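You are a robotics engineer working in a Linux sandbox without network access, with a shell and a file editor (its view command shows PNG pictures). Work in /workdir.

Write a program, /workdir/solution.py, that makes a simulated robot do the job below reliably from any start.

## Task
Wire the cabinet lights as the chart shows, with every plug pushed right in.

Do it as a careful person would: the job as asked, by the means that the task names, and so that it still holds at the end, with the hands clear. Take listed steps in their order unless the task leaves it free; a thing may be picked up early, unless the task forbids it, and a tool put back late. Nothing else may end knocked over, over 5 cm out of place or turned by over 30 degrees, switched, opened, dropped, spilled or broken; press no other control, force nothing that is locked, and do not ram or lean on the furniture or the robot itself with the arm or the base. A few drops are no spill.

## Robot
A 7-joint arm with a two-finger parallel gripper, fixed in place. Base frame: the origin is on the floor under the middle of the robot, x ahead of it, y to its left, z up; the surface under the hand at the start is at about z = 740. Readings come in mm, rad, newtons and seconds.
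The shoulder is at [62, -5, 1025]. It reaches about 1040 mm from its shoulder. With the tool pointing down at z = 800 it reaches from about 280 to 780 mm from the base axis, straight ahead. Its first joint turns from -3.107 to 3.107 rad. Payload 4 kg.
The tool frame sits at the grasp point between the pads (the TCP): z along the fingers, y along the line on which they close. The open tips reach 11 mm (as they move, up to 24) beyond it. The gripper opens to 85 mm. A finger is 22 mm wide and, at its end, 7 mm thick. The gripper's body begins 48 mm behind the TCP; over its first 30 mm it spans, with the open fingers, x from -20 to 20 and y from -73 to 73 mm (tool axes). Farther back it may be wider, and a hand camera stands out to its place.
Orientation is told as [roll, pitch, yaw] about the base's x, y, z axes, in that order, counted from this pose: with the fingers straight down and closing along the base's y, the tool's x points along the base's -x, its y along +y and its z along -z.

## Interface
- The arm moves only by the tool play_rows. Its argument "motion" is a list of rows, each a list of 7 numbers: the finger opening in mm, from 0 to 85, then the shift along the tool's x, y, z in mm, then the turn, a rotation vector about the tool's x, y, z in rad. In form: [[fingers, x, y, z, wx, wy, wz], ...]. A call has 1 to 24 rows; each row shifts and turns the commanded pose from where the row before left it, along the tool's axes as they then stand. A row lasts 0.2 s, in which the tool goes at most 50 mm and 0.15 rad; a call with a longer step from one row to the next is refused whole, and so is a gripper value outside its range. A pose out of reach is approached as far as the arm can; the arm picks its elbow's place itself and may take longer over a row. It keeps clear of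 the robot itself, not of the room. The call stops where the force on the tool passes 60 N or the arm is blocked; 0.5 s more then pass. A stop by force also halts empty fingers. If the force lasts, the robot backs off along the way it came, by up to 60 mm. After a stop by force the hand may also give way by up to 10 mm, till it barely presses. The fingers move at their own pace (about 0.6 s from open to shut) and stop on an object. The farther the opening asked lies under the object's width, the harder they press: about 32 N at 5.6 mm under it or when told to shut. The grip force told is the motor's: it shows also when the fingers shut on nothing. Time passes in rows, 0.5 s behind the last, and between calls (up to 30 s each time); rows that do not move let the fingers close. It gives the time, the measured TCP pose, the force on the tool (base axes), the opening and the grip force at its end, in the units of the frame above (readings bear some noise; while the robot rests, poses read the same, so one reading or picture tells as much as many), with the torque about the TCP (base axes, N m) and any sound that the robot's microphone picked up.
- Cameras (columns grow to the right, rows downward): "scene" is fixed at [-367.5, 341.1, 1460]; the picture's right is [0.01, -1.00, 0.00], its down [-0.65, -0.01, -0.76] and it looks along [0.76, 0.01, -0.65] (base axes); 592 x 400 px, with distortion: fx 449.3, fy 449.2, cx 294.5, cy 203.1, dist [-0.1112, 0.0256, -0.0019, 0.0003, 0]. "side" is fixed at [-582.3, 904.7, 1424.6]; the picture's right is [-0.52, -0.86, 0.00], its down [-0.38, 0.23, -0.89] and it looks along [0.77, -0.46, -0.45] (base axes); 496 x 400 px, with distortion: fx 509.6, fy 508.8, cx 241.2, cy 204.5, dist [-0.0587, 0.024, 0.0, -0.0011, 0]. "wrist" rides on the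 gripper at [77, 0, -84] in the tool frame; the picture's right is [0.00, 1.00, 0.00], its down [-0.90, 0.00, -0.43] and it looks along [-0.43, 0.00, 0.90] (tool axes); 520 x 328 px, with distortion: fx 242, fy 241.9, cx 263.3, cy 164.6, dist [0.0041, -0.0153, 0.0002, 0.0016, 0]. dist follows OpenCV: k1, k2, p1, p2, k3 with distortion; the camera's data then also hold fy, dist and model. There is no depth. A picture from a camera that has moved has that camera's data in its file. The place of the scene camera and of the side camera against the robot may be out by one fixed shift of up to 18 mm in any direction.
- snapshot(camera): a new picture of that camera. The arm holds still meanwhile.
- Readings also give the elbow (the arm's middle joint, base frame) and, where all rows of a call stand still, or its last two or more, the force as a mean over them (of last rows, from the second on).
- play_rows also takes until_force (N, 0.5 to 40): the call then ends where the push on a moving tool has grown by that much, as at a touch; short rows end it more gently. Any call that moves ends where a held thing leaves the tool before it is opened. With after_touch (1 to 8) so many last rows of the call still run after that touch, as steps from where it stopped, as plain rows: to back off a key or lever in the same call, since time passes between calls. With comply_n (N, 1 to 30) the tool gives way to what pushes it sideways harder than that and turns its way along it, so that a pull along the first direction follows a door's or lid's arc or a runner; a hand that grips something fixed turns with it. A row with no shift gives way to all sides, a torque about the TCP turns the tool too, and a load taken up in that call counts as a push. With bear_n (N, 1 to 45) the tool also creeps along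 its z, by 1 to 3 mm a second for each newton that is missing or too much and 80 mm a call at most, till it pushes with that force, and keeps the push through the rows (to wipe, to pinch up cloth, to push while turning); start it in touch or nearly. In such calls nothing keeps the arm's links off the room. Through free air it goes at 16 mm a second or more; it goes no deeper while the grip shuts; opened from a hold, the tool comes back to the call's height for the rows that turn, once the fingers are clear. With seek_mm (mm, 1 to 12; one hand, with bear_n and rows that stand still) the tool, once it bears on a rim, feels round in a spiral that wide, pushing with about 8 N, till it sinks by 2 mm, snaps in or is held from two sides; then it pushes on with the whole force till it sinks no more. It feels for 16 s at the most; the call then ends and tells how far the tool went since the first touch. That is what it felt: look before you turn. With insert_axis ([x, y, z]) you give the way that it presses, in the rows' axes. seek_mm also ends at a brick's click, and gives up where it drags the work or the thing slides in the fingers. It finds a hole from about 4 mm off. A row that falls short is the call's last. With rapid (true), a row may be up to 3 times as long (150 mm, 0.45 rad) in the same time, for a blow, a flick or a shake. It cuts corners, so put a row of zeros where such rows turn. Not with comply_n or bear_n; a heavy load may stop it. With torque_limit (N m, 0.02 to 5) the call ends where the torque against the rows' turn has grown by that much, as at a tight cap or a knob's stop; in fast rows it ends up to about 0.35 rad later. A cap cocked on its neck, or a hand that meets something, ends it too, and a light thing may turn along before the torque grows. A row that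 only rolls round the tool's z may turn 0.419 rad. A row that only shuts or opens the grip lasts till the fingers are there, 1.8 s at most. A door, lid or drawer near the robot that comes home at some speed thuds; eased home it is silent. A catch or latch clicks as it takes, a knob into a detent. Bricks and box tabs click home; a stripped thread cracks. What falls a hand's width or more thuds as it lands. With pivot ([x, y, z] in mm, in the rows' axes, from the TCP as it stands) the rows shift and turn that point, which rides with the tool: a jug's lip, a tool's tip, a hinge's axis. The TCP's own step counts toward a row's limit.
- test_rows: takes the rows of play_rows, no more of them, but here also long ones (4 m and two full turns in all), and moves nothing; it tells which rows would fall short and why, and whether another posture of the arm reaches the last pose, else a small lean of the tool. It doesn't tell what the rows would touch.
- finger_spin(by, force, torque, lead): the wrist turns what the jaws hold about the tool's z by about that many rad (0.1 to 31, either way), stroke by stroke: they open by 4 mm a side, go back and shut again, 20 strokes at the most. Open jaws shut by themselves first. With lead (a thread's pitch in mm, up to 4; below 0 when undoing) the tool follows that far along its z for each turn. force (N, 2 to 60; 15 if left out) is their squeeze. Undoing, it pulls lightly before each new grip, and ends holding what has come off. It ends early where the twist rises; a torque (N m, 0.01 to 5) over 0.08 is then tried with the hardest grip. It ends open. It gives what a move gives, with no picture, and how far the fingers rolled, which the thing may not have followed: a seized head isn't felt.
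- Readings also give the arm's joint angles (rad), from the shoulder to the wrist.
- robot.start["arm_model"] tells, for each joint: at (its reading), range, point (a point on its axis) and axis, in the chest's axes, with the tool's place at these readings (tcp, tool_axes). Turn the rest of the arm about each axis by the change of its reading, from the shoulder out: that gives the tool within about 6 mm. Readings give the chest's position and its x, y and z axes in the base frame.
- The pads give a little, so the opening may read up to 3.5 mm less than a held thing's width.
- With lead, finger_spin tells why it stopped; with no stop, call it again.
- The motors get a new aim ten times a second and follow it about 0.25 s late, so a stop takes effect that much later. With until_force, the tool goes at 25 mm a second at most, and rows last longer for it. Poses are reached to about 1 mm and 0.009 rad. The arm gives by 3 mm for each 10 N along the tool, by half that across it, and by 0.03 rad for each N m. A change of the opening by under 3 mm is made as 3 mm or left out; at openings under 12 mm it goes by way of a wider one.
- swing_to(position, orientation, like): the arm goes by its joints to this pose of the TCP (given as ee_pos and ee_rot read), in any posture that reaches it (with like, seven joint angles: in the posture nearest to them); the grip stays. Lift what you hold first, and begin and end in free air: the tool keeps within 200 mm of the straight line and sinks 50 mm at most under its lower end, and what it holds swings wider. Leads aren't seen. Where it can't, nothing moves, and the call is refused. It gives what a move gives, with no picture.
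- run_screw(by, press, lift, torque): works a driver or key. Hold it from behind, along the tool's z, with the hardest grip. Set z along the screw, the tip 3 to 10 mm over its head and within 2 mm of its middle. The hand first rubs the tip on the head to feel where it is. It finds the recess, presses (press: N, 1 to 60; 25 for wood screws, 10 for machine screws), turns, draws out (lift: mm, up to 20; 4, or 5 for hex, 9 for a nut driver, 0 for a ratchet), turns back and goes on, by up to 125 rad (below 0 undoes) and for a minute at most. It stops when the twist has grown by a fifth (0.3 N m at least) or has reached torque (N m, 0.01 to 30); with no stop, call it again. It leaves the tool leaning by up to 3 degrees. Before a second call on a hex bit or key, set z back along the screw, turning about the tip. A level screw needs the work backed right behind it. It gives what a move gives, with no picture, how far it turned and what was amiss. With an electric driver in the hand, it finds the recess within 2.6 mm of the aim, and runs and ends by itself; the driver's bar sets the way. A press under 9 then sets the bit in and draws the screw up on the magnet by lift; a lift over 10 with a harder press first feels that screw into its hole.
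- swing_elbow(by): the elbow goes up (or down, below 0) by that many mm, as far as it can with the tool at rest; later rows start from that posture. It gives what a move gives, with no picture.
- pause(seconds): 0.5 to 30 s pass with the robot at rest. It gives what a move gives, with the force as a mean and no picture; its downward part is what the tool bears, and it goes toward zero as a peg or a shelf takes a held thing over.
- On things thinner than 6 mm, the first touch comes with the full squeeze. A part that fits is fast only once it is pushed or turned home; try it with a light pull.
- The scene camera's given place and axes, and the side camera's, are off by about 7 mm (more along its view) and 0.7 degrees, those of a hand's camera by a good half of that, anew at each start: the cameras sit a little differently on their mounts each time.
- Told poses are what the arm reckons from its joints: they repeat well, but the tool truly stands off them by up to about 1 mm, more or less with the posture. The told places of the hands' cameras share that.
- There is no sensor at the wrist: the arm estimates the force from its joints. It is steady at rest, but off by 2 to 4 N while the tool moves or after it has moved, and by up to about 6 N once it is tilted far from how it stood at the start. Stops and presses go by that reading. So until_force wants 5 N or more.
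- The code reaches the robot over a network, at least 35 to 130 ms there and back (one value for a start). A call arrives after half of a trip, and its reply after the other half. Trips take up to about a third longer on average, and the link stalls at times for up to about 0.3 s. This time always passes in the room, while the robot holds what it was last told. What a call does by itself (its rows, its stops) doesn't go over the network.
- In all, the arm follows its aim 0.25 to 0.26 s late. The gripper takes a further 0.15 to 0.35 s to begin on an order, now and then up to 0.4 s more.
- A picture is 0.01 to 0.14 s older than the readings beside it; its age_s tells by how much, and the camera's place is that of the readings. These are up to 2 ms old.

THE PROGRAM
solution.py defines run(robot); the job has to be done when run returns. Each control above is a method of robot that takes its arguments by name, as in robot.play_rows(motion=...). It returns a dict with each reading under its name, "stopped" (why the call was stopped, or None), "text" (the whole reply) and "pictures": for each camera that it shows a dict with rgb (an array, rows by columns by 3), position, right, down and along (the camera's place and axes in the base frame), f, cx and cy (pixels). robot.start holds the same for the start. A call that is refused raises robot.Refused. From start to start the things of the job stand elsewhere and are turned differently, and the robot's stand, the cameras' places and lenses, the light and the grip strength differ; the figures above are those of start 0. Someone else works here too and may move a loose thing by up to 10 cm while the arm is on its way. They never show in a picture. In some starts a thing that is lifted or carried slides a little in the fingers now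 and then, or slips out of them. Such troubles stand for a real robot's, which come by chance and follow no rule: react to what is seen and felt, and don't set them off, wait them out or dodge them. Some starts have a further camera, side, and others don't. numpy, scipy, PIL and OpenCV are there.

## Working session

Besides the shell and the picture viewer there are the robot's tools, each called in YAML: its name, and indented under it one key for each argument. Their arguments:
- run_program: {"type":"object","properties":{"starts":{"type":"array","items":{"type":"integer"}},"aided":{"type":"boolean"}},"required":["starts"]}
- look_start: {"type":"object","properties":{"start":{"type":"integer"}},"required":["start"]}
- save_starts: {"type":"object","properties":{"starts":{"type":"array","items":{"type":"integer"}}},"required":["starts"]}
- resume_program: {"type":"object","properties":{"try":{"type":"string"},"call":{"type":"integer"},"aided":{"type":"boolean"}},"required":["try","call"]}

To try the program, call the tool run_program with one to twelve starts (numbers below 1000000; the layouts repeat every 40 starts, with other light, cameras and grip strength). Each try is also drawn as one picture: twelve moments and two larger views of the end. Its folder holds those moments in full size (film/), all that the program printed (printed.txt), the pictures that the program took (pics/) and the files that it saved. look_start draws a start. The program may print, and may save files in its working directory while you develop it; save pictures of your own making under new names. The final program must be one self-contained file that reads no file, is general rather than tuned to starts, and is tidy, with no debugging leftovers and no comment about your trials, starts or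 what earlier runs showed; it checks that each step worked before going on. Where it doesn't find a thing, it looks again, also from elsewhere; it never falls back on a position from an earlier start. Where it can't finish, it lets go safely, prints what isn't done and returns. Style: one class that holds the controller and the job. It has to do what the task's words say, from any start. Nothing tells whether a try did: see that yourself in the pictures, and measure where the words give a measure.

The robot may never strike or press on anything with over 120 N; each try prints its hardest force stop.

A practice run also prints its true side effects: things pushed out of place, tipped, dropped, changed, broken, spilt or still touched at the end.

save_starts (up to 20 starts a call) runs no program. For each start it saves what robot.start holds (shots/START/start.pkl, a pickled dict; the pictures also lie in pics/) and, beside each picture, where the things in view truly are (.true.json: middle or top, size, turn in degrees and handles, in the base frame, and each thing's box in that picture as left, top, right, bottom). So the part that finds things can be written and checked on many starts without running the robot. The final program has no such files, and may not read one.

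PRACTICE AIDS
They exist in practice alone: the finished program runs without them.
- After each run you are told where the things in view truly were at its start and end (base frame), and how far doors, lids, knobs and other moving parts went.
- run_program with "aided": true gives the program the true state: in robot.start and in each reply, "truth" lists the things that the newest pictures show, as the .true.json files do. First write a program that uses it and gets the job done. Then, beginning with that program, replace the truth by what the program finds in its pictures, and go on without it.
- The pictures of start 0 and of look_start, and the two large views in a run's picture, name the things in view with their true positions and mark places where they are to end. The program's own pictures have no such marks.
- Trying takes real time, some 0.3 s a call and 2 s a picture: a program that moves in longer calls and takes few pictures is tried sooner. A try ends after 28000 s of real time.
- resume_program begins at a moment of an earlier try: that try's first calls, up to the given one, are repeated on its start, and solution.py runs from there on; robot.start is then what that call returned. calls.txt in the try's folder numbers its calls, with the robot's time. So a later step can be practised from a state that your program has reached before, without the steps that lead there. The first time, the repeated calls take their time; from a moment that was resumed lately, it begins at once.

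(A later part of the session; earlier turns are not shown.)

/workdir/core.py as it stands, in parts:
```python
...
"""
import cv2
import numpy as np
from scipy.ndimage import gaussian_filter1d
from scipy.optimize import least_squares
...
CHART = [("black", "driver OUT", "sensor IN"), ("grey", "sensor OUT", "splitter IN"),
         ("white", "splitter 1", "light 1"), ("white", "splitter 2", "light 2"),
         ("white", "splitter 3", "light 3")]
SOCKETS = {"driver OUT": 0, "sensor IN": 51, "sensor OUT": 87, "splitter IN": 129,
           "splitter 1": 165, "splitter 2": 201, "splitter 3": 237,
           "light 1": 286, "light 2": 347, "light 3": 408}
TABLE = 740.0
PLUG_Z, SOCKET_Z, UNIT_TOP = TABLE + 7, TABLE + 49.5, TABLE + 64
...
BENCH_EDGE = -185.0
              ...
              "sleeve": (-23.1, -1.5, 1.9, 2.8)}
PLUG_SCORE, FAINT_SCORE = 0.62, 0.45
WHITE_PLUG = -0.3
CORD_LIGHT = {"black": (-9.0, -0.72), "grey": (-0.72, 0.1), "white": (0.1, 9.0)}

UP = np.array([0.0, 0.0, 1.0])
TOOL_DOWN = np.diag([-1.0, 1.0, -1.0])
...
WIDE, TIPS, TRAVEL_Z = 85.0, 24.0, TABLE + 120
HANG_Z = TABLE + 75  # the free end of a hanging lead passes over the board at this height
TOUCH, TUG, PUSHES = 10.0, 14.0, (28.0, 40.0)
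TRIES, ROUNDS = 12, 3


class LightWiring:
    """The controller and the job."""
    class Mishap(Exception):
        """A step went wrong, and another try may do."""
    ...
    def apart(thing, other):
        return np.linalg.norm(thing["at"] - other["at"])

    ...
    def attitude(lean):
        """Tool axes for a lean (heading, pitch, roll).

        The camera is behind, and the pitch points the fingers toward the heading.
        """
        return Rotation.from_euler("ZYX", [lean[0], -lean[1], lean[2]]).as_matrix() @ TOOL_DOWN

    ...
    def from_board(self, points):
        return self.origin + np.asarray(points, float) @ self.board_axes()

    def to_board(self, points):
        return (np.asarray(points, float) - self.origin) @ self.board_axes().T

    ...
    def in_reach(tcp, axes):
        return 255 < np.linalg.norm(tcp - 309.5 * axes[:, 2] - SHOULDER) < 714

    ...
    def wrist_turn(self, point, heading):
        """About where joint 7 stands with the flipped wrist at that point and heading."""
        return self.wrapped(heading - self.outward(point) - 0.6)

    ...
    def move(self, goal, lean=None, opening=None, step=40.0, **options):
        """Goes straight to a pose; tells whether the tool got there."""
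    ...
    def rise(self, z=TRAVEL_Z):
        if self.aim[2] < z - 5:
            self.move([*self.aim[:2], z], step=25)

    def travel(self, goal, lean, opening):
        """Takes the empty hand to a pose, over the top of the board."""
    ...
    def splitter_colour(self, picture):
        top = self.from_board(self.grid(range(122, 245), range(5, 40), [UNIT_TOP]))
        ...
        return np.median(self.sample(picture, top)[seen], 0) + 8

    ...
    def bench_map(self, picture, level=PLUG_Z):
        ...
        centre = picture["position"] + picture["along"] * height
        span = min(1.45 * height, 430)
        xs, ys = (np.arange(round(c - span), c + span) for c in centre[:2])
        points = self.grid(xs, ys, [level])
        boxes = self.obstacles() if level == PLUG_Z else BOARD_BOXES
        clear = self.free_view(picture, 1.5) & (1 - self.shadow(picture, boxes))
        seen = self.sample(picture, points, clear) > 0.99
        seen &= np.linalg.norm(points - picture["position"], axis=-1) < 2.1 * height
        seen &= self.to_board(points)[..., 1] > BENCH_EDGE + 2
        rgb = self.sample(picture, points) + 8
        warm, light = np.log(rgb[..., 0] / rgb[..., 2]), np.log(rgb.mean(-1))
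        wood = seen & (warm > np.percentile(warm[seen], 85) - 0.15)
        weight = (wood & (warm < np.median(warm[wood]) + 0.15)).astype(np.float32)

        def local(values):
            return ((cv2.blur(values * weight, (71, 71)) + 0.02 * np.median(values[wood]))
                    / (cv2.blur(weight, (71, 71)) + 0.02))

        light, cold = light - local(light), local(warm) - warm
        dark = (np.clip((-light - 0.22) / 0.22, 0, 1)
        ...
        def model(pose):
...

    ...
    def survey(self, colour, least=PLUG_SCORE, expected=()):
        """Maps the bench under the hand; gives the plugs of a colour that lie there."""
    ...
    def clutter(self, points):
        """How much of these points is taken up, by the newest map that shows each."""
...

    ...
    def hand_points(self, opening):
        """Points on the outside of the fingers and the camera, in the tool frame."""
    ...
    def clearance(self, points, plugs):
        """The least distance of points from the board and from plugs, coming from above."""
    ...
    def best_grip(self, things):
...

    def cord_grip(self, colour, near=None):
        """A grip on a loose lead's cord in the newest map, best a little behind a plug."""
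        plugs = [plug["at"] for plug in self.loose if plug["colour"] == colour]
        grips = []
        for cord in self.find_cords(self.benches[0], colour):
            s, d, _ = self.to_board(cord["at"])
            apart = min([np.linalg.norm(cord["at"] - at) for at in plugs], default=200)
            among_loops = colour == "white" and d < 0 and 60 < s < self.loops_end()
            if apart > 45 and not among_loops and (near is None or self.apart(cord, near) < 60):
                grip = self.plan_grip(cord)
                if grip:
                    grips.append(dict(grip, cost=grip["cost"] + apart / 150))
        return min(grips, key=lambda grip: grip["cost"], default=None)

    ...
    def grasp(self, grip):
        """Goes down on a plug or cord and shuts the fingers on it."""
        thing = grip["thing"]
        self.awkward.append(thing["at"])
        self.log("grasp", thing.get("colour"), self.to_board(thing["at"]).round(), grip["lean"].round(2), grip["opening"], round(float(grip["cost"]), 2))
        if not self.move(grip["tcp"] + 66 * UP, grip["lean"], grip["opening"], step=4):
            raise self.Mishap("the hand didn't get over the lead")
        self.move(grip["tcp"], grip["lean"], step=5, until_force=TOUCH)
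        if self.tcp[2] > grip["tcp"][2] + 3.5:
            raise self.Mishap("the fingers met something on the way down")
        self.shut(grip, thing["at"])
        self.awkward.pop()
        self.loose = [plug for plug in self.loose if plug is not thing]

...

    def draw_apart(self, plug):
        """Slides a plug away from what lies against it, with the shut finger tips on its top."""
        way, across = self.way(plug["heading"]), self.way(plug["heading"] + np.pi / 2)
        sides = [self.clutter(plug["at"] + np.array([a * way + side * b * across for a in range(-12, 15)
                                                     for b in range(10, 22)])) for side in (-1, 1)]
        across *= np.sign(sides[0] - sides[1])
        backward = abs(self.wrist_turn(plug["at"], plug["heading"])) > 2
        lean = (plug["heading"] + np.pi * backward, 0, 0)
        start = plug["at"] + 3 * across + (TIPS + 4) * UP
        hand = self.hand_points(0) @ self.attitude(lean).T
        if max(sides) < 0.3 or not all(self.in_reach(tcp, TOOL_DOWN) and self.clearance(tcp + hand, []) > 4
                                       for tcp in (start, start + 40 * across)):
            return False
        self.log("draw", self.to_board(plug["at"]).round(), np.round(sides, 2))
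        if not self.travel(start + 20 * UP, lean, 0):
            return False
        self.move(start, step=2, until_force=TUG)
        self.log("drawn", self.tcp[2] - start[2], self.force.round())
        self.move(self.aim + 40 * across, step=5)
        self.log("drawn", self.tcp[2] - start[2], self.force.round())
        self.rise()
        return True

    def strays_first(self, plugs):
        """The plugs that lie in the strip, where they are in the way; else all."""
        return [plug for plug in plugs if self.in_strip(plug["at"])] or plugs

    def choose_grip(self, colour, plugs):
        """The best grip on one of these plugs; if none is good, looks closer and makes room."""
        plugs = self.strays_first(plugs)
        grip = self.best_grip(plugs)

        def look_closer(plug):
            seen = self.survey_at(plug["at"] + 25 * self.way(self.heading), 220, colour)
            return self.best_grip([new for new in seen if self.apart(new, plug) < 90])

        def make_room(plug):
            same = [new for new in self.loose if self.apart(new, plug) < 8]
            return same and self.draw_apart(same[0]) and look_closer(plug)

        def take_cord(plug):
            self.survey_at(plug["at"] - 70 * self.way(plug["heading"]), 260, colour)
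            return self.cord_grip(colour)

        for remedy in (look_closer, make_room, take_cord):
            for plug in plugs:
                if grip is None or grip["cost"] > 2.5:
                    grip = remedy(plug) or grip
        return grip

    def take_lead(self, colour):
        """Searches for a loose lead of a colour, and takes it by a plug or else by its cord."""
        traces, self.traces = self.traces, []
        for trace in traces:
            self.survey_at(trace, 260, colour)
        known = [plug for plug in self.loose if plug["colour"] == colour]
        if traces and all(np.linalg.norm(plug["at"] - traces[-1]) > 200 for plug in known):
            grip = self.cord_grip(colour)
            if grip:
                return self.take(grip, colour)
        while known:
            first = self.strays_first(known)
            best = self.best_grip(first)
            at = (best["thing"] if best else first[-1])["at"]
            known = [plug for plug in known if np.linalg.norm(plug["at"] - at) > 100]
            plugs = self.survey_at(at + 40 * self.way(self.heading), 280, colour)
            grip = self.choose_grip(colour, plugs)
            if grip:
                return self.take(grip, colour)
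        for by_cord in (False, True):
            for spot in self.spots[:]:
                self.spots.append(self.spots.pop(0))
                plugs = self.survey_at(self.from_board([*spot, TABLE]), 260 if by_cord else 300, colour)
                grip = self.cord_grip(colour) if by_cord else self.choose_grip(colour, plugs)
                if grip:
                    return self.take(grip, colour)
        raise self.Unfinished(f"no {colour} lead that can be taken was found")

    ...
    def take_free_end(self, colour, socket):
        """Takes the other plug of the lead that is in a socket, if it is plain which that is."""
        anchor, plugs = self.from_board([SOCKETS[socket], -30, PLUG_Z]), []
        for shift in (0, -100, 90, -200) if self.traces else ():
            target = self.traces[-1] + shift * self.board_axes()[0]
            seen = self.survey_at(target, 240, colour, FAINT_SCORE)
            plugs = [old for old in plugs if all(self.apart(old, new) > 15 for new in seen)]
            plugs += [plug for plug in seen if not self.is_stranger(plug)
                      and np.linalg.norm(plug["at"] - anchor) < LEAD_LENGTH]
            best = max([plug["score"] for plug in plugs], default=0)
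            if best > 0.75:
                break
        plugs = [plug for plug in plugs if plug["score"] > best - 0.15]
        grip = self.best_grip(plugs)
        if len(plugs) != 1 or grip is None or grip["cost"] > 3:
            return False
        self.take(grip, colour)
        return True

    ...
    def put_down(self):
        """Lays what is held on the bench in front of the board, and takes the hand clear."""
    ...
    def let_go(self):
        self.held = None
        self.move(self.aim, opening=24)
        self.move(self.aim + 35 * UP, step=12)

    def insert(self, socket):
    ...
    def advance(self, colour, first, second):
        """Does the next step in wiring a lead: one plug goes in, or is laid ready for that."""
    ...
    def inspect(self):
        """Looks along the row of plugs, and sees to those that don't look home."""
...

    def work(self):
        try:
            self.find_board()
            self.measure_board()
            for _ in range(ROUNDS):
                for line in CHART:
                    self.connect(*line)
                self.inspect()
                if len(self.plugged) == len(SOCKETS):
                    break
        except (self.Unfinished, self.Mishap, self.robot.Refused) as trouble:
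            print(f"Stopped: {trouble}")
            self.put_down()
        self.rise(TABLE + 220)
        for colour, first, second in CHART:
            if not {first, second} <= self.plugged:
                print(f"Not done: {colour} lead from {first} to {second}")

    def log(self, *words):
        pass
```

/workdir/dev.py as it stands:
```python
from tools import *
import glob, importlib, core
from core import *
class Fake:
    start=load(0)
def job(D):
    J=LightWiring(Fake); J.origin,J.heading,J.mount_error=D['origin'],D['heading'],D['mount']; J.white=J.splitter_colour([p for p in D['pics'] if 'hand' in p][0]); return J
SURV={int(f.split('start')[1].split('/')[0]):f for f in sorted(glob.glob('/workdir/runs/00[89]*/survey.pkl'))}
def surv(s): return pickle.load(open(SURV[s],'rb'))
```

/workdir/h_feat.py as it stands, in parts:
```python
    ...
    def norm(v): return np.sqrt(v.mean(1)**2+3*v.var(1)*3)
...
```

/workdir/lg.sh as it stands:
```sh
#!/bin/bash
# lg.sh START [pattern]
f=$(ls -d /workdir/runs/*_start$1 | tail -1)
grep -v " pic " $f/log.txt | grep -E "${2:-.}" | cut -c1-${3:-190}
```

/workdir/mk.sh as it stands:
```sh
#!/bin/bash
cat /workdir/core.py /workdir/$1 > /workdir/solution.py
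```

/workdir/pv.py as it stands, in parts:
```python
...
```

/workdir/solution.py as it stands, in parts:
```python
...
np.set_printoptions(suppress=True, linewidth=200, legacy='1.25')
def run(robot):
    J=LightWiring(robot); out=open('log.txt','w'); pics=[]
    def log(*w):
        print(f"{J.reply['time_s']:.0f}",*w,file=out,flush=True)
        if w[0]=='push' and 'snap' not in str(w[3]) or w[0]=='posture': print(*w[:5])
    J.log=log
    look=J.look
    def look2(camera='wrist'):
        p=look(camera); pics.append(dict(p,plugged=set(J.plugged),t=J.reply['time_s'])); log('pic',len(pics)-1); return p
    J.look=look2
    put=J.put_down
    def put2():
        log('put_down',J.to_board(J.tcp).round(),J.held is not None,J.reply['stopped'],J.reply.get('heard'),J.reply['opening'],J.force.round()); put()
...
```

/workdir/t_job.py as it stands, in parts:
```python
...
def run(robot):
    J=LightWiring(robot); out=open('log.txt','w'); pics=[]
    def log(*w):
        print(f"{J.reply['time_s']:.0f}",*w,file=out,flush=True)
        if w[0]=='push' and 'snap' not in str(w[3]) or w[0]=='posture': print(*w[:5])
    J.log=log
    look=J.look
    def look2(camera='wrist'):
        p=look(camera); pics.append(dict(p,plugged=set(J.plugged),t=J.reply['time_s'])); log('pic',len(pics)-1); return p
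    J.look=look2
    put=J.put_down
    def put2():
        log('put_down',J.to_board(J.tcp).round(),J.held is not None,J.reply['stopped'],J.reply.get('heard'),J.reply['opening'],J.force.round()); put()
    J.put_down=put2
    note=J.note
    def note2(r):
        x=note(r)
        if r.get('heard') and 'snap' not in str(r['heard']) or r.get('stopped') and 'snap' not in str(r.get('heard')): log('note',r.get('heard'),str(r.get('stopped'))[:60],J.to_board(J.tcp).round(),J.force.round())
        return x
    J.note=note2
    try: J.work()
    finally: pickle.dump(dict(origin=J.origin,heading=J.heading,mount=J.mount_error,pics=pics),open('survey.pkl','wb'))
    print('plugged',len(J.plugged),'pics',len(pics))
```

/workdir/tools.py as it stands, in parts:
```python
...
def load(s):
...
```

View /workdir/tmp/b.png

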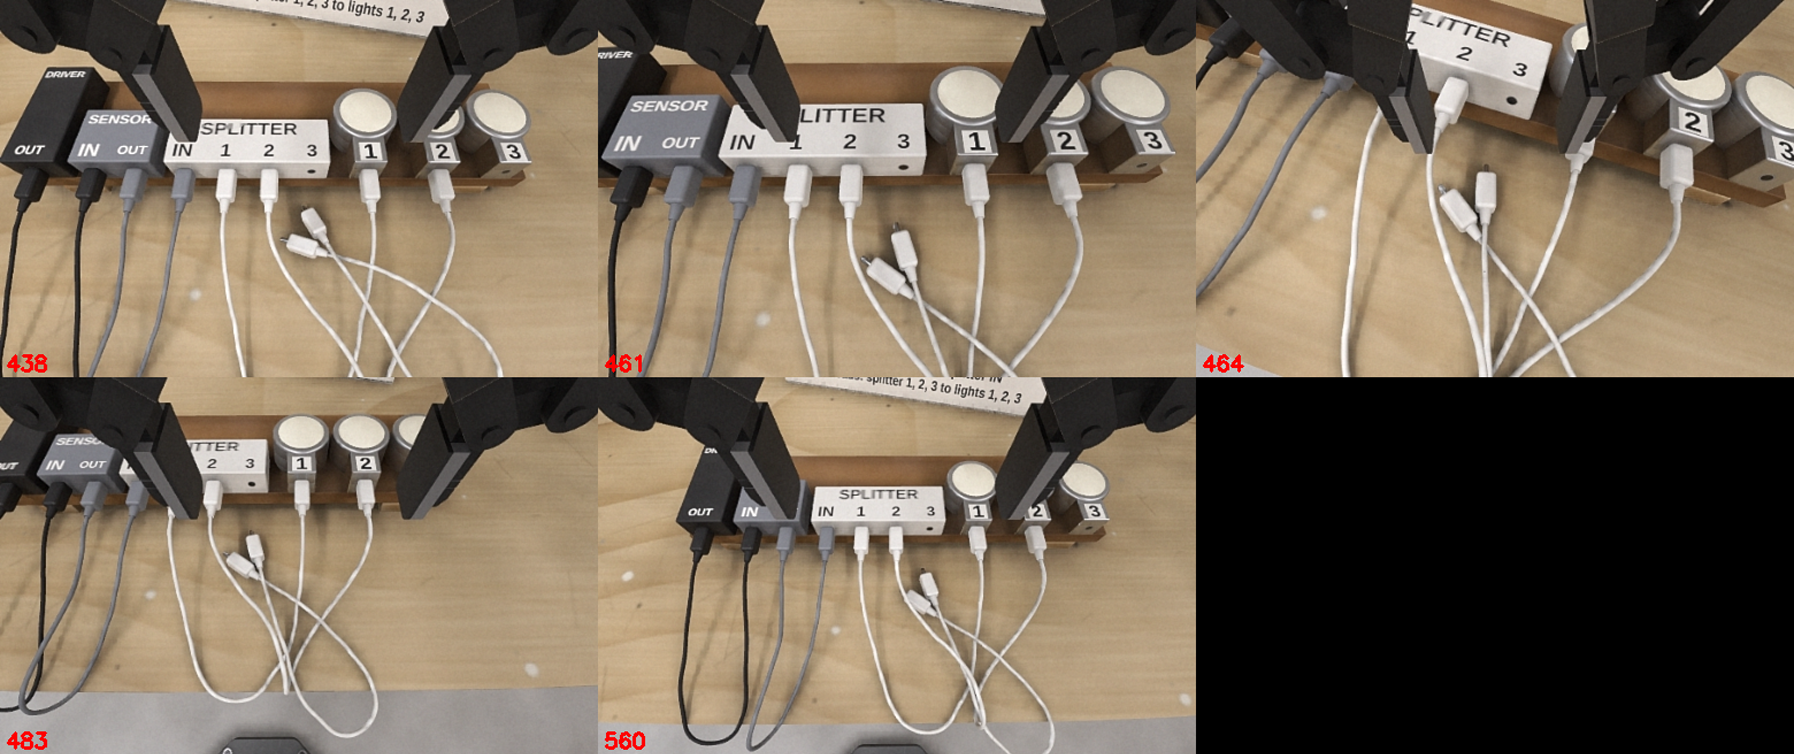

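View /workdir/tmp/a.png

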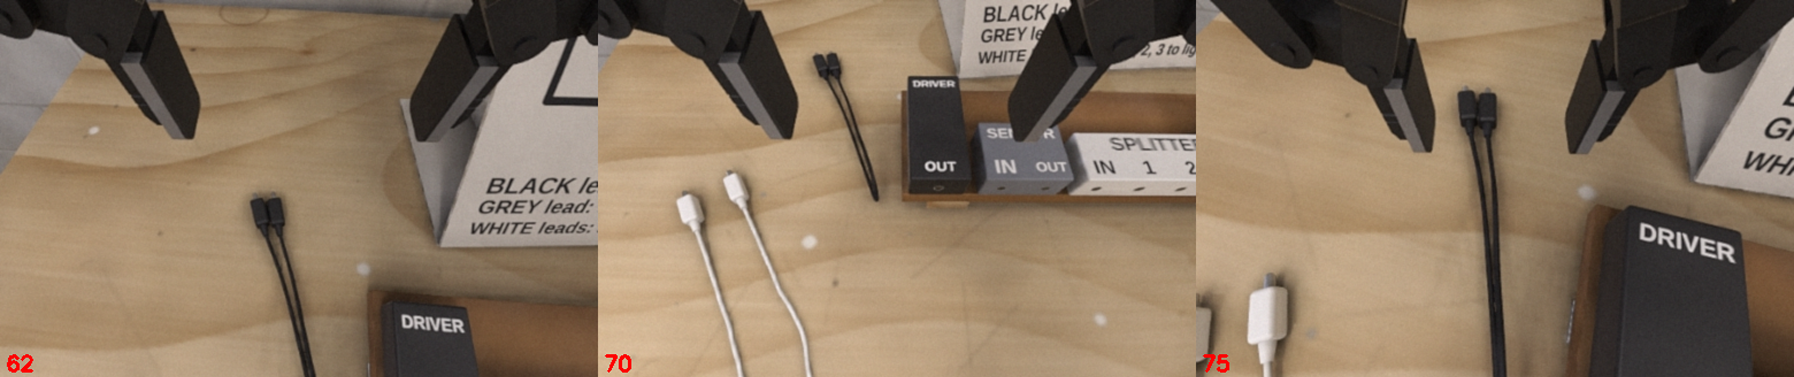

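```bash
cd /workdir && python - <<'E'
s=open('core.py').read()
a=s.index("    def draw_apart(self, plug):"); b=s.index("    def strays_first")
new='''    def draw_apart(self, plug):
        """Slides a plug lengthwise from what lies against it, with the shut tips on its top."""
        way, across = self.way(plug["heading"]), self.way(plug["heading"] + np.pi / 2)
        patch = np.array([(a, b) for a in range(-12, 15) for b in range(10, 22)])
        sides = [self.clutter(plug["at"] + patch @ [way, side * across]) for side in (-1, 1)]
        backward = abs(self.wrist_turn(plug["at"], plug["heading"])) > 2
        lean = (plug["heading"] + np.pi * backward, 0, 0)
        start = plug["at"] + 2 * np.sign(sides[0] - sides[1]) * across + (TIPS + 4) * UP
        hand = self.hand_points(0) @ self.attitude(lean).T

        def is_clear(tcp):
            return (self.in_reach(tcp, TOOL_DOWN) and self.clearance(tcp + hand, []) > 4
                    and self.to_board(tcp)[1] > BENCH_EDGE + 20)

        ends = [end for end in (start + 45 * way, start - 50 * way) if is_clear(end)]
        self.log("draw", self.to_board(plug["at"]).round(), np.round(sides, 2), len(ends))
        if not (ends and max(sides) > 0.25 and is_clear(start)
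                and self.travel(start + 20 * UP, lean, 0)):
            return False
        self.move(start, step=2, until_force=TUG)
        self.log("drawn", self.tcp[2] - start[2], self.force.round())
        self.move(self.aim + ends[0] - start, step=5)
        self.log("drawn", self.tcp[2] - start[2], self.force.round())
        self.rise()
        return True

'''
open('core.py','w').write(s[:a]+new+s[b:])
t=open('t_job.py').read()
t=t.replace("    try: J.work()\n","""    D=pickle.load(open('/workdir/runs/027_start9/survey.pkl','rb'))
    J.origin,J.heading,J.mount_error=D['origin'],D['heading'],D['mount']; J.white=J.splitter_colour([p for p in D['pics'] if 'hand' in p][0])
    J.plugged=set(SOCKETS)-{'splitter 3','light 3'}; J.sockets=('splitter 3','light 3'); J.traces=[J.from_board([226,-38,PLUG_Z])]
    try:
        for _ in range(6):
            if len(J.plugged)==10: break
            try: J.advance(*CHART[4])
            except J.Mishap as m: log('MISHAP',m); print(m); J.put_down()
        J.inspect()
""")
open('t_res.py','w').write(t)
E
./mk.sh t_res.py; python -c "import solution"; awk '{print}' runs/027_start9/calls.txt | grep -n ' 4[23][0-9]\.' | cut -c1-130 | head -12; head -3 runs/027_start9/calls.txt | cut -c1-130
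```

```text
197:197 422.6 s play_rows
198:198 427.4 s play_rows
199:199 428.6 s play_rows
200:200 429.8 s play_rows
201:201 430.6 s play_rows
202:202 431.8 s play_rows
203:203 434.7 s play_rows
204:204 434.8 s snapshot
205:205 437.6 s play_rows
206:206 437.8 s snapshot
207:207 439.9 s play_rows
1 16.7 s swing_to
2 18.0 s play_rows
3 18.1 s snapshot
```

resume_program:
  try: "027_start9"
  call: 202

```text
start 9: the program crashed; ended at 811 s after 216 calls; force stops 0; side effects: none; picture: runs/028_start9/film.png
truly, at the start (base frame, mm): black light lead middle [149.0, 571.0, 743.0]; black light plug middle [230.0, 657.0, 747.0], turned -58.0 degrees; black light plug middle [253.0, 620.0, 747.0], turned -58.0 degrees; grey light lead middle [622.0, 223.0, 744.0]; grey light plug middle [708.0, 304.0, 747.0], turned -63.0 degrees; grey light plug middle [728.0, 265.0, 747.0], turned -63.0 degrees; white light lead middle [-8.0, 584.0, 743.0]; white light plug middle [99.0, 630.0, 747.0], turned -78.0 degrees; white light plug middle [108.0, 587.0, 747.0], turned -78.0 degrees; white light lead middle [679.0, 201.0, 743.0]; white light plug middle [789.0, 237.0, 747.0], turned -83.0 degrees; white light plug middle [795.0, 193.0, 747.0], turned -83.0 degrees; white light lead middle [659.0, 29.0, 743.0]; white light plug middle [715.0, 131.0, 747.0], turned -39.0 degrees; white light plug middle [749.0, 103.0, 747.0], turned -39.0 degrees
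truly, at the end (base frame, mm): black light lead middle [171.0, 395.0, 762.0]; black light plug middle [230.0, 492.0, 789.0], turned -45.0 degrees; black light plug middle [266.0, 456.0, 789.0], turned -45.0 degrees; grey light lead middle [224.0, 343.0, 775.0]; grey light plug middle [322.0, 401.0, 789.0], turned 135.0 degrees; grey light plug middle [292.0, 430.0, 789.0], turned -45.0 degrees; white light lead middle [327.0, 174.0, 743.0]; white light plug middle [358.0, 279.0, 747.0], turned 167.0 degrees; white light plug middle [381.0, 271.0, 747.0], turned 141.0 degrees; white light lead middle [319.0, 253.0, 760.0]; white light plug middle [347.0, 375.0, 789.0], turned -45.0 degrees; white light plug middle [433.0, 290.0, 789.0], turned -45.0 degrees; white light lead middle [355.0, 224.0, 772.0]; white light plug middle [476.0, 246.0, 789.0], turned -170.0 degrees; white light plug middle [373.0, 350.0, 789.0], turned -45.0 degrees; wiring chart middle [677.0, 593.0, 873.0], turned -58.0 degrees
the fingers met something on the way down
the lead can't be taken as it was seen
the fingers met something on the way down
the lead can't be taken as it was seen
the lead can't be taken as it was seen
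Traceback (most recent call last):
  File "solution.py", line 1216, in run
    try: J.advance(*CHART[4])
         ~~~~~~~~~^^^^^^^^^^^
  File "solution.py", line 1130, in advance
    self.take_lead(colour)
    ~~~~~~~~~~~~~~^^^^^^^^
  File "solution.py", line 864, in take_lead
    raise self.Unfinished(f"no {colour} lead that can be taken was found")
<run_path>.LightWiring.Unfinished: no white lead that can be taken was found
```

```bash
cd /workdir && ./lg.sh 9 'DROP|MISHAP|grasp|shut|draw|push|posture|survey' 150 | head -42
```

```text
434 survey [226. -41. 916.] [('w', 242.0, -35.0, 30, 0.8), ('w', 232.0, -55.0, 72, 0.79)]
436 survey [231. -24. 936.] [('w', 241.0, -35.0, 28, 0.81), ('w', 232.0, -55.0, 71, 0.8)]
439 survey [241.  -0. 876.] [('w', 241.0, -34.0, 27, 0.82), ('w', 231.0, -55.0, 70, 0.79)]
441 survey [232. -22. 876.] [('w', 241.0, -34.0, 28, 0.81), ('w', 232.0, -55.0, 72, 0.8)]
441 draw [241. -34. 747.] [0.   0.45] 1
448 drawn 2.2999999999999545 [ 1. -0.  5.]
450 drawn 2.7000000000000455 [-1.  3.  5.]
453 survey [241.  -1. 874.] [('w', 256.0, -66.0, 8, 0.75), ('w', 241.0, -79.0, 42, 0.74)]
456 survey [ 274. -100.  915.] [('w', 242.0, -79.0, 42, 0.77), ('w', 256.0, -66.0, 7, 0.76)]
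458 survey [299. -82. 916.] [('w', 241.0, -79.0, 42, 0.77), ('w', 255.0, -67.0, 5, 0.76)]
463 survey [-90. 107. 957.] []
468 survey [558. 109. 958.] []
472 survey [200. -86. 955.] [('w', 242.0, -79.0, 43, 0.72), ('w', 256.0, -68.0, 5, 0.67), ('w', 281.0, -167.0, -159, 0.56)]
475 survey [242. -43. 875.] [('w', 241.0, -79.0, 42, 0.78), ('w', 256.0, -67.0, 7, 0.75)]
477 survey [256. -33. 876.] [('w', 241.0, -79.0, 42, 0.77), ('w', 256.0, -65.0, 7, 0.77)]
477 draw [241. -79. 747.] [0.91 0.  ] 1
484 drawn 2.3999999999999773 [ 2. -0.  7.]
486 drawn -0.2999999999999545 [-0.  1. -1.]
490 survey [242. -45. 876.] [('w', 253.0, -95.0, 40, 0.66)]
493 survey [255. -99. 842.] [('w', 253.0, -95.0, 41, 0.75)]
493 grasp white [253. -95. 747.] [7.79 0.   0.  ] 30 1.42
499 MISHAP the fingers met something on the way down
503 survey [253. -64. 936.] [('w', 253.0, -95.0, 40, 0.77)]
505 survey [252. -62. 876.] [('w', 252.0, -95.0, 39, 0.77)]
505 draw [252. -95. 747.] [0.96 0.22] 2
512 drawn 2.3999999999999773 [0. 1. 4.]
514 drawn 2.3999999999999773 [ 0. -2.  7.]
518 survey [253. -62. 874.] [('w', 238.0, -77.0, 38, 0.86), ('w', 257.0, -65.0, 9, 0.82)]
521 survey [ 297. -152.  916.] [('w', 238.0, -77.0, 37, 0.85), ('w', 256.0, -65.0, 9, 0.84)]
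527 survey [256. -99. 842.] [('w', 256.0, -65.0, 10, 0.85), ('w', 238.0, -77.0, 38, 0.83)]
527 MISHAP the lead can't be taken as it was seen
531 survey [238. -47. 936.] [('w', 238.0, -77.0, 38, 0.85), ('w', 257.0, -65.0, 10, 0.82)]
534 survey [238. -44. 876.] [('w', 238.0, -77.0, 38, 0.86), ('w', 257.0, -65.0, 9, 0.82)]
536 survey [256. -31. 876.] [('w', 238.0, -77.0, 39, 0.84), ('w', 257.0, -65.0, 10, 0.83)]
536 draw [238. -77. 747.] [0.78 0.01] 1
543 drawn 2.2999999999999545 [-1. -2.  5.]
546 drawn 2.5 [0. 0. 6.]
549 survey [239. -43. 874.] [('w', 253.0, -97.0, 37, 0.76)]
552 survey [ 281. -137.  915.] [('w', 253.0, -96.0, 36, 0.72)]
554 survey [ 269. -137.  916.] [('w', 253.0, -96.0, 36, 0.66)]
558 survey [ 256. -100.  842.] [('w', 252.0, -97.0, 36, 0.78)]
558 grasp white [252. -97. 747.] [1.42 0.   0.  ] 30 5.45
```

```bash
cd /workdir && python pv.py 9 453 477 490 493 518 549
```

```text
(no output)
```

View /workdir/tmp/a.png

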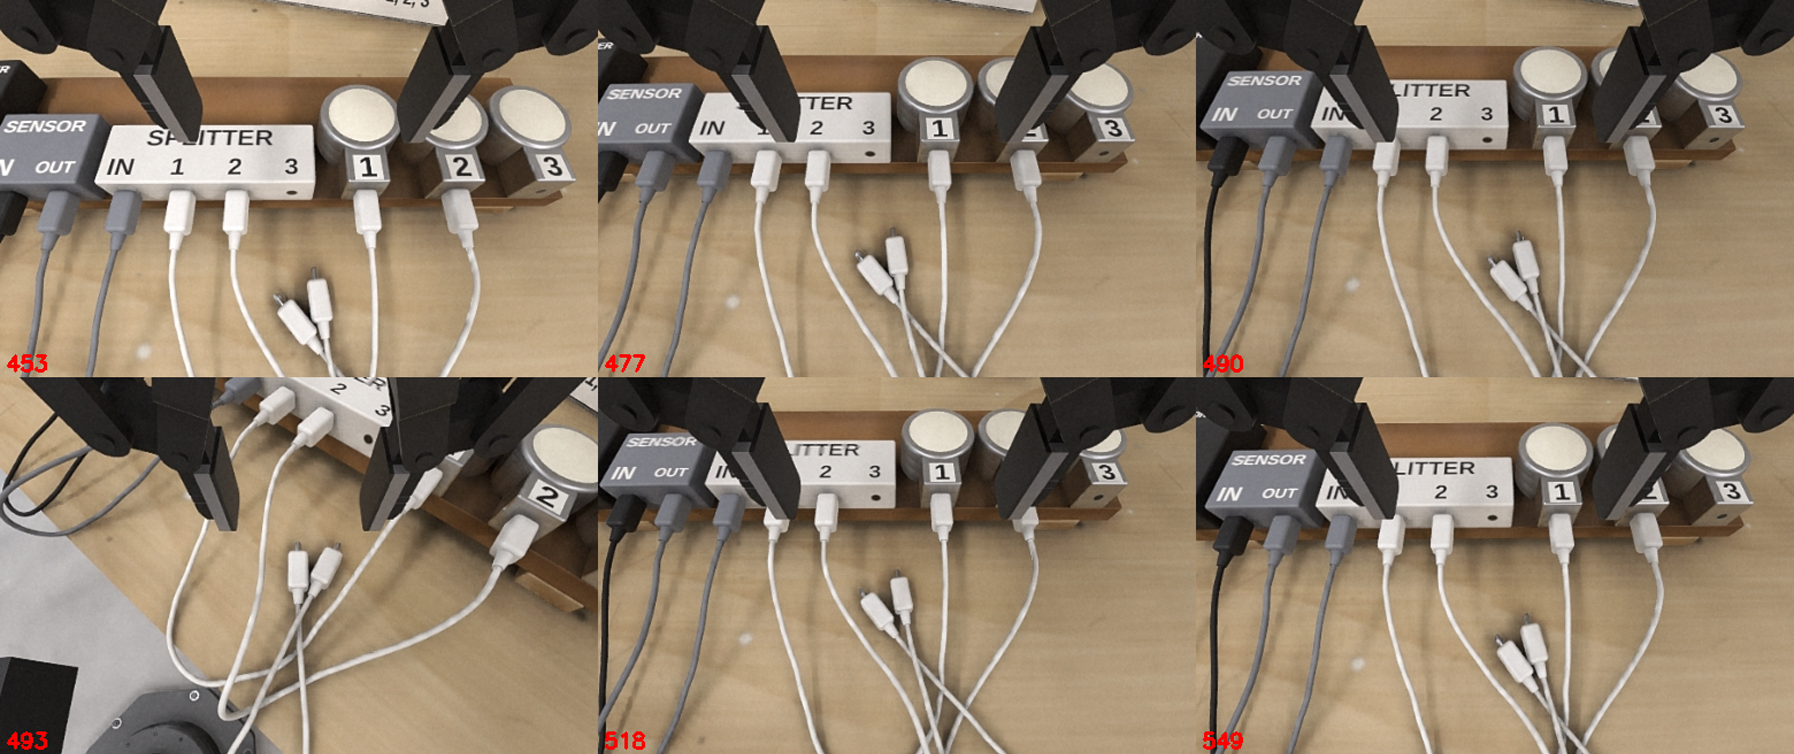

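```bash
cd /workdir && python - <<'E'
s=open('core.py').read()
def rep(a,b):
    global s
    assert s.count(a)==1,(s.count(a),a)
    s=s.replace(a,b)
a=s.index("    def draw_apart(self, plug):"); b=s.index("    def strays_first")
s=s[:a]+s[b:]
rep('''        def make_room(plug):
            same = [new for new in self.loose if self.apart(new, plug) < 8]
            return same and self.draw_apart(same[0]) and look_closer(plug)

''','')
rep('''        for remedy in (look_closer, make_room, take_cord):
            for plug in plugs:
                if grip is None or grip["cost"] > 2.5:
                    grip = remedy(plug) or grip
        return grip
''','''        for remedy in (look_closer, take_cord):
            for plug in plugs:
                if grip is None or grip["cost"] > 2.5:
                    grip = remedy(plug) or grip
        if grip is None or grip["cost"] > 3.5:
            grip = self.best_grip(map(self.tail_of, plugs)) or grip
        return grip
''')
rep('''"""The best grip on one of these plugs; if none is good, looks closer and makes room."""''','''"""The best grip on one of these plugs; if none is good, looks closer or tries the cord."""''')
rep('''    def cord_grip(self, colour, near=None):''','''    def tail_of(self, plug):
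        """The stretch of cord right behind a plug."""
        return {"at": plug["at"] - 40 * self.way(plug["heading"]), "heading": plug["heading"],
                "score": plug["score"], "plug": plug}

    def cord_grip(self, colour, near=None):''')
rep('''        thing = grip["thing"]
        if not self.travel(grip["tcp"] + 75 * UP, grip["lean"], 56):
            grip = None
        elif "colour" in thing:
            grip = self.best_grip([new for new in self.survey(colour, FAINT_SCORE, [thing])
                                   if self.apart(new, thing) < 20
                                   and abs(np.sin(new["heading"] - thing["heading"])) < 0.4])
''','''        thing = grip["thing"]
        plug = thing.get("plug", thing)
        if not self.travel(grip["tcp"] + 75 * UP, grip["lean"], 56):
            grip = None
        elif "colour" in plug:
            same = [new for new in self.survey(colour, FAINT_SCORE, [plug])
                    if self.apart(new, plug) < 20
                    and abs(np.sin(new["heading"] - plug["heading"])) < 0.4]
            grip = self.best_grip(same if plug is thing else map(self.tail_of, same))
''')
open('core.py','w').write(s)
t=open('t_res.py').read()
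t=t.replace("        J.inspect()\n","            except J.Unfinished as m: print(m); break\n        J.inspect()\n")
open('t_res.py','w').write(t)
E
./mk.sh t_res.py; python -c "import solution"
```

```text
(no output)
```

resume_program:
  try: "027_start9"
  call: 202

```text
start 9: the program ran to its end; ended at 611 s after 90 calls; force stops 0; side effects: none; picture: runs/029_start9/film.png
truly, at the start (base frame, mm): black light lead middle [149.0, 571.0, 743.0]; black light plug middle [230.0, 657.0, 747.0], turned -58.0 degrees; black light plug middle [253.0, 620.0, 747.0], turned -58.0 degrees; grey light lead middle [622.0, 223.0, 744.0]; grey light plug middle [708.0, 304.0, 747.0], turned -63.0 degrees; grey light plug middle [728.0, 265.0, 747.0], turned -63.0 degrees; white light lead middle [-8.0, 584.0, 743.0]; white light plug middle [99.0, 630.0, 747.0], turned -78.0 degrees; white light plug middle [108.0, 587.0, 747.0], turned -78.0 degrees; white light lead middle [679.0, 201.0, 743.0]; white light plug middle [789.0, 237.0, 747.0], turned -83.0 degrees; white light plug middle [795.0, 193.0, 747.0], turned -83.0 degrees; white light lead middle [659.0, 29.0, 743.0]; white light plug middle [715.0, 131.0, 747.0], turned -39.0 degrees; white light plug middle [749.0, 103.0, 747.0], turned -39.0 degrees
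truly, at the end (base frame, mm): black light lead middle [171.0, 395.0, 762.0]; black light plug middle [230.0, 492.0, 789.0], turned -45.0 degrees; black light plug middle [266.0, 456.0, 789.0], turned -45.0 degrees; grey light lead middle [224.0, 343.0, 775.0]; grey light plug middle [322.0, 401.0, 789.0], turned 135.0 degrees; grey light plug middle [292.0, 430.0, 789.0], turned -45.0 degrees; white light lead middle [390.0, 190.0, 771.0]; white light plug middle [519.0, 203.0, 789.0], turned -169.0 degrees; white light plug middle [398.0, 324.0, 789.0], turned -45.0 degrees; white light lead middle [318.0, 254.0, 760.0]; white light plug middle [347.0, 375.0, 789.0], turned -45.0 degrees; white light plug middle [433.0, 290.0, 789.0], turned -45.0 degrees; white light lead middle [355.0, 223.0, 772.0]; white light plug middle [476.0, 246.0, 789.0], turned -170.0 degrees; white light plug middle [373.0, 350.0, 789.0], turned -45.0 degrees; wiring chart middle [677.0, 593.0, 873.0], turned -58.0 degrees
plugged 10 pics 25
```

```bash
cd /workdir && ./lg.sh 9 'DROP|MISHAP|grasp|shut|draw|push|posture|put_down|gap' 130 | head -42; cp core.py tmp/core_v10.py; awk 'length>100' core.py | grep -vc 'self.log'; which black flake8 pyflakes pycodestyle 2>/dev/null; python -c "import pyflakes" 
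```

```text
476 grasp None [257. -70. 747.] [7.53 0.2  0.  ] 16 2.3
483 shut 2.3 [ 0.9 -1.6  4.6]
514 put_down [436. -85. 854.] True None None 2.3 [1. 1. 0.]
533 grasp white [456. -42. 747.] [7.5 0.  0. ] 30 -0.51
539 shut 13.9 [-0.4  1.8 -0.5]
574 push splitter 3 0 snap [0.5 1.1 0.1] [ 0. -3. -2.] 13.9 [ 0.2  0.9 -0.9  1.7 -2.3 -1.  -0.7]
585 grasp white [ 396. -106.  747.] [5.87 0.   0.  ] 30 -0.46
592 shut 13.9 [-0.9  1.4 -1.2]
602 push light 3 0 snap [0.3 0.5 0. ] [ 0. -1. -1.] 13.9 [-0.1  0.9 -0.9  1.6 -2.3 -1.  -0.3]
608 gap sensor OUT 0.0 0.007 1.0 486
608 gap driver OUT -0.75 0.014 1.0 480
608 gap sensor IN -0.75 0.01 1.0 459
609 gap splitter IN -0.25 0.007 1.0 463
609 gap splitter 3 0.0 0.008 1.0 466
609 gap splitter 1 0.0 0.007 1.0 464
609 gap splitter 2 0.0 0.008 1.0 490
611 gap light 3 -0.25 0.009 1.0 505
611 gap light 1 0.0 0.013 1.0 499
611 gap light 2 0.5 0.009 1.0 501
8Traceback (most recent call last):
  File "<string>", line 1, in <module>
    import pyflakes
ModuleNotFoundError: No module named 'pyflakes'
```

```bash
cd /workdir && awk 'length>100 && !/self.log/ {print FILENAME":"FNR": "length": "$0}' core.py; grep -n 'self.log' core.py | wc -l
```

```text
core.py:534: 101:         fit = least_squares(lambda pose: model(pose)[2][seen], (x, y, heading), x_scale=(1, 1, 0.05),
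core.py:567: 102:             inside, rim = (outside < 0) & (along > -28), (outside > 3) & (outside < 8) & (along > -28)
core.py:581: 101:         for plug in sorted(filter(None, found), key=lambda plug: 3 * plug["misfit"] - plug["score"]):
core.py:657: 101:             return np.linalg.norm(np.maximum(np.maximum(low - local, local - high), 0), axis=1).min()
core.py:694: 106:         leans = sorted(((pitch, roll) for pitch in np.arange(-0.3, 0.61, 0.1).round(1) for roll in rolls),
core.py:715: 101:                 return {"thing": thing, "tcp": tcp, "lean": lean, "opening": opening, "ready": ready,
core.py:839: 104:                 plugs = self.survey_at(self.from_board([*spot, TABLE]), 260 if by_cord else 300, colour)
core.py:848: 106:             return other["colour"] == plug["colour"] and np.cos(other["heading"] - plug["heading"]) > 0.95
11
```

```bash
cd /workdir && python - <<'E'
s=open('core.py').read()
def rep(a,b):
    global s
    assert s.count(a)==1,(s.count(a),a)
    s=s.replace(a,b)
rep('''        fit = least_squares(lambda pose: model(pose)[2][seen], (x, y, heading), x_scale=(1, 1, 0.05),
                            loss="soft_l1", f_scale=0.3, max_nfev=12, ftol=1e-3)
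''','''        fit = least_squares(lambda pose: model(pose)[2][seen], (x, y, heading), loss="soft_l1",
                            x_scale=(1, 1, 0.05), f_scale=0.3, max_nfev=12, ftol=1e-3)
''')
rep('''            inside, rim = (outside < 0) & (along > -28), (outside > 3) & (outside < 8) & (along > -28)
''','''            inside = (outside < 0) & (along > -28)
            rim = (outside > 3) & (outside < 8) & (along > -28)
''')
rep('''        for plug in sorted(filter(None, found), key=lambda plug: 3 * plug["misfit"] - plug["score"]):
''','''        for plug in sorted(filter(None, found), key=lambda fit: 3 * fit["misfit"] - fit["score"]):
''')
rep('''            return np.linalg.norm(np.maximum(np.maximum(low - local, local - high), 0), axis=1).min()
''','''            return np.linalg.norm(local - np.clip(local, low, high), axis=1).min()
''')
rep('''        leans = sorted(((pitch, roll) for pitch in np.arange(-0.3, 0.61, 0.1).round(1) for roll in rolls),
''','''        leans = sorted(product(np.arange(-0.3, 0.61, 0.1).round(1), rolls),
''')
rep('''"""
import cv2
''','''"""
from itertools import product

import cv2
''')
rep('''                return {"thing": thing, "tcp": tcp, "lean": lean, "opening": opening, "ready": ready,
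                        "backward": is_plug and backward, "cost": cost, "again": failures > 0}
''','''                return {"thing": thing, "tcp": tcp, "lean": lean, "opening": opening, "cost": cost,
                        "ready": ready, "backward": is_plug and backward, "again": failures > 0}
''')
rep('''        for by_cord in (False, True):
''','''        for by_cord, height in ((False, 300), (True, 260)):
''')
rep('''self.from_board([*spot, TABLE]), 260 if by_cord else 300, colour)''','''self.from_board([*spot, TABLE]), height, colour)''')
rep('''            return other["colour"] == plug["colour"] and np.cos(other["heading"] - plug["heading"]) > 0.95
''','''            return (other["colour"] == plug["colour"]
                    and np.cos(other["heading"] - plug["heading"]) > 0.95)
''')
rep('''        anchor, plugs = self.from_board([SOCKETS[socket], -30, PLUG_Z]), []
        for shift in (0, -100, 90, -200) if self.traces else ():
''','''        if not self.traces:
            return False
        anchor, plugs = self.from_board([SOCKETS[socket], -30, PLUG_Z]), []
        for shift in (0, -100, 90, -200):
''')
rep('''        seen &= self.to_board(points)[..., 1] > BENCH_EDGE + 2
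''','''        seen &= self.to_board(points)[..., 1] > BENCH_EDGE + 2
        if seen.sum() < 1000:
            raise self.Mishap("the bench is out of the camera's view")
''')
rep('''        self.move(self.aim, opening=24)
        self.move(self.aim + 35 * UP, step=12)
''','''        self.move(self.aim, opening=24)
        self.move(self.aim + 35 * UP, step=12)
''')
rep('''    def work(self):
        try:
''','''    def work(self):
        """Does the whole job, and tells what is left undone."""
        try:
''')
rep('''PLUG_SCORE, FAINT_SCORE = 0.62, 0.45
WHITE_PLUG = -0.3
CORD_LIGHT''','''PLUG_SCORE, FAINT_SCORE = 0.62, 0.45  # how well an outline must fit a new plug, and a known one
WHITE_PLUG = -0.3  # the least whiteness of a white plug, against the splitter's top
# The log brightness of each colour of cord, against the bench's.
CORD_LIGHT''')
rep('''TOUCH, TUG, PUSHES = 10.0, 14.0, (28.0, 40.0)
TRIES, ROUNDS = 12, 3
''','''TOUCH, TUG, PUSHES = 10.0, 14.0, (28.0, 40.0)  # the forces that end a descent, a lift, a push
TRIES, ROUNDS = 12, 3  # steps allowed for one lead, and rounds through the chart
''')
open('core.py','w').write(s)
E
cat > fin.py <<'E'
s=open('/workdir/core.py').read()
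s=s[:s.index("\n    def log(self, *words):")]
s="".join(l for l in s.splitlines(True) if "self.log(" not in l)
open('/workdir/solution.py','w').write(s+"\n\ndef run(robot):\n    LightWiring(robot).work()\n")
E
python fin.py && python -c "import solution" && awk 'length>100' solution.py | wc -l; tail -42 solution.py; python - <<'E'
import ast,re
src=open('/workdir/solution.py').read(); t=ast.parse(src)
names=[n.name for n in ast.walk(t) if isinstance(n,ast.FunctionDef)]+[x.id for n in t.body if isinstance(n,ast.Assign) for x in ast.walk(n.targets[0]) if isinstance(x,ast.Name)]
print([n for n in names if len(re.findall(r'\b'+n+r'\b',src))<2])
for f in ast.walk(t):
    if isinstance(f,ast.FunctionDef):
        st={x.id for x in ast.walk(f) if isinstance(x,ast.Name) and isinstance(x.ctx,ast.Store)}|{a.arg for a in f.args.args}
        ld={x.id for x in ast.walk(f) if isinstance(x,ast.Name) and isinstance(x.ctx,ast.Load)}
        if st-ld-{'_','self'}: print(f.name,st-ld-{'_','self'})
E
```

```text
0
            try:
                self.advance(colour, first, second)
            except self.Mishap as mishap:
                print(f"{colour} lead: {mishap}")
                self.put_down()
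            except self.Unfinished as trouble:
                print(f"{colour} lead: {trouble}")
                return

    def inspect(self):
        """Looks along the row of plugs, and sees to those that don't look home."""
        names = list(SOCKETS)
        for group in (names[:3], names[3:7], names[7:]):
            bench = self.view_sockets(np.mean([SOCKETS[name] for name in group]))
            for name in self.plugged & set(group):
                if (not self.looks_home(bench, name)
                        and not self.looks_home(self.view_sockets(SOCKETS[name]), name)
                        and not self.press_home(name)):
                    self.plugged.discard(name)

    def work(self):
        """Does the whole job, and tells what is left undone."""
        try:
            self.find_board()
            self.measure_board()
            for _ in range(ROUNDS):
                for line in CHART:
                    self.connect(*line)
                self.inspect()
                if len(self.plugged) == len(SOCKETS):
                    break
        except (self.Unfinished, self.Mishap, self.robot.Refused) as trouble:
            print(f"Stopped: {trouble}")
            self.put_down()
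        self.rise(TABLE + 220)
        for colour, first, second in CHART:
            if not {first, second} <= self.plugged:
                print(f"Not done: {colour} lead from {first} to {second}")


def run(robot):
    LightWiring(robot).work()
['run', '__init__']
```

```bash
cd /workdir && cp solution.py tmp/final_v11.py && cp core.py tmp/core_v11.py
```

```text
(no output)
```

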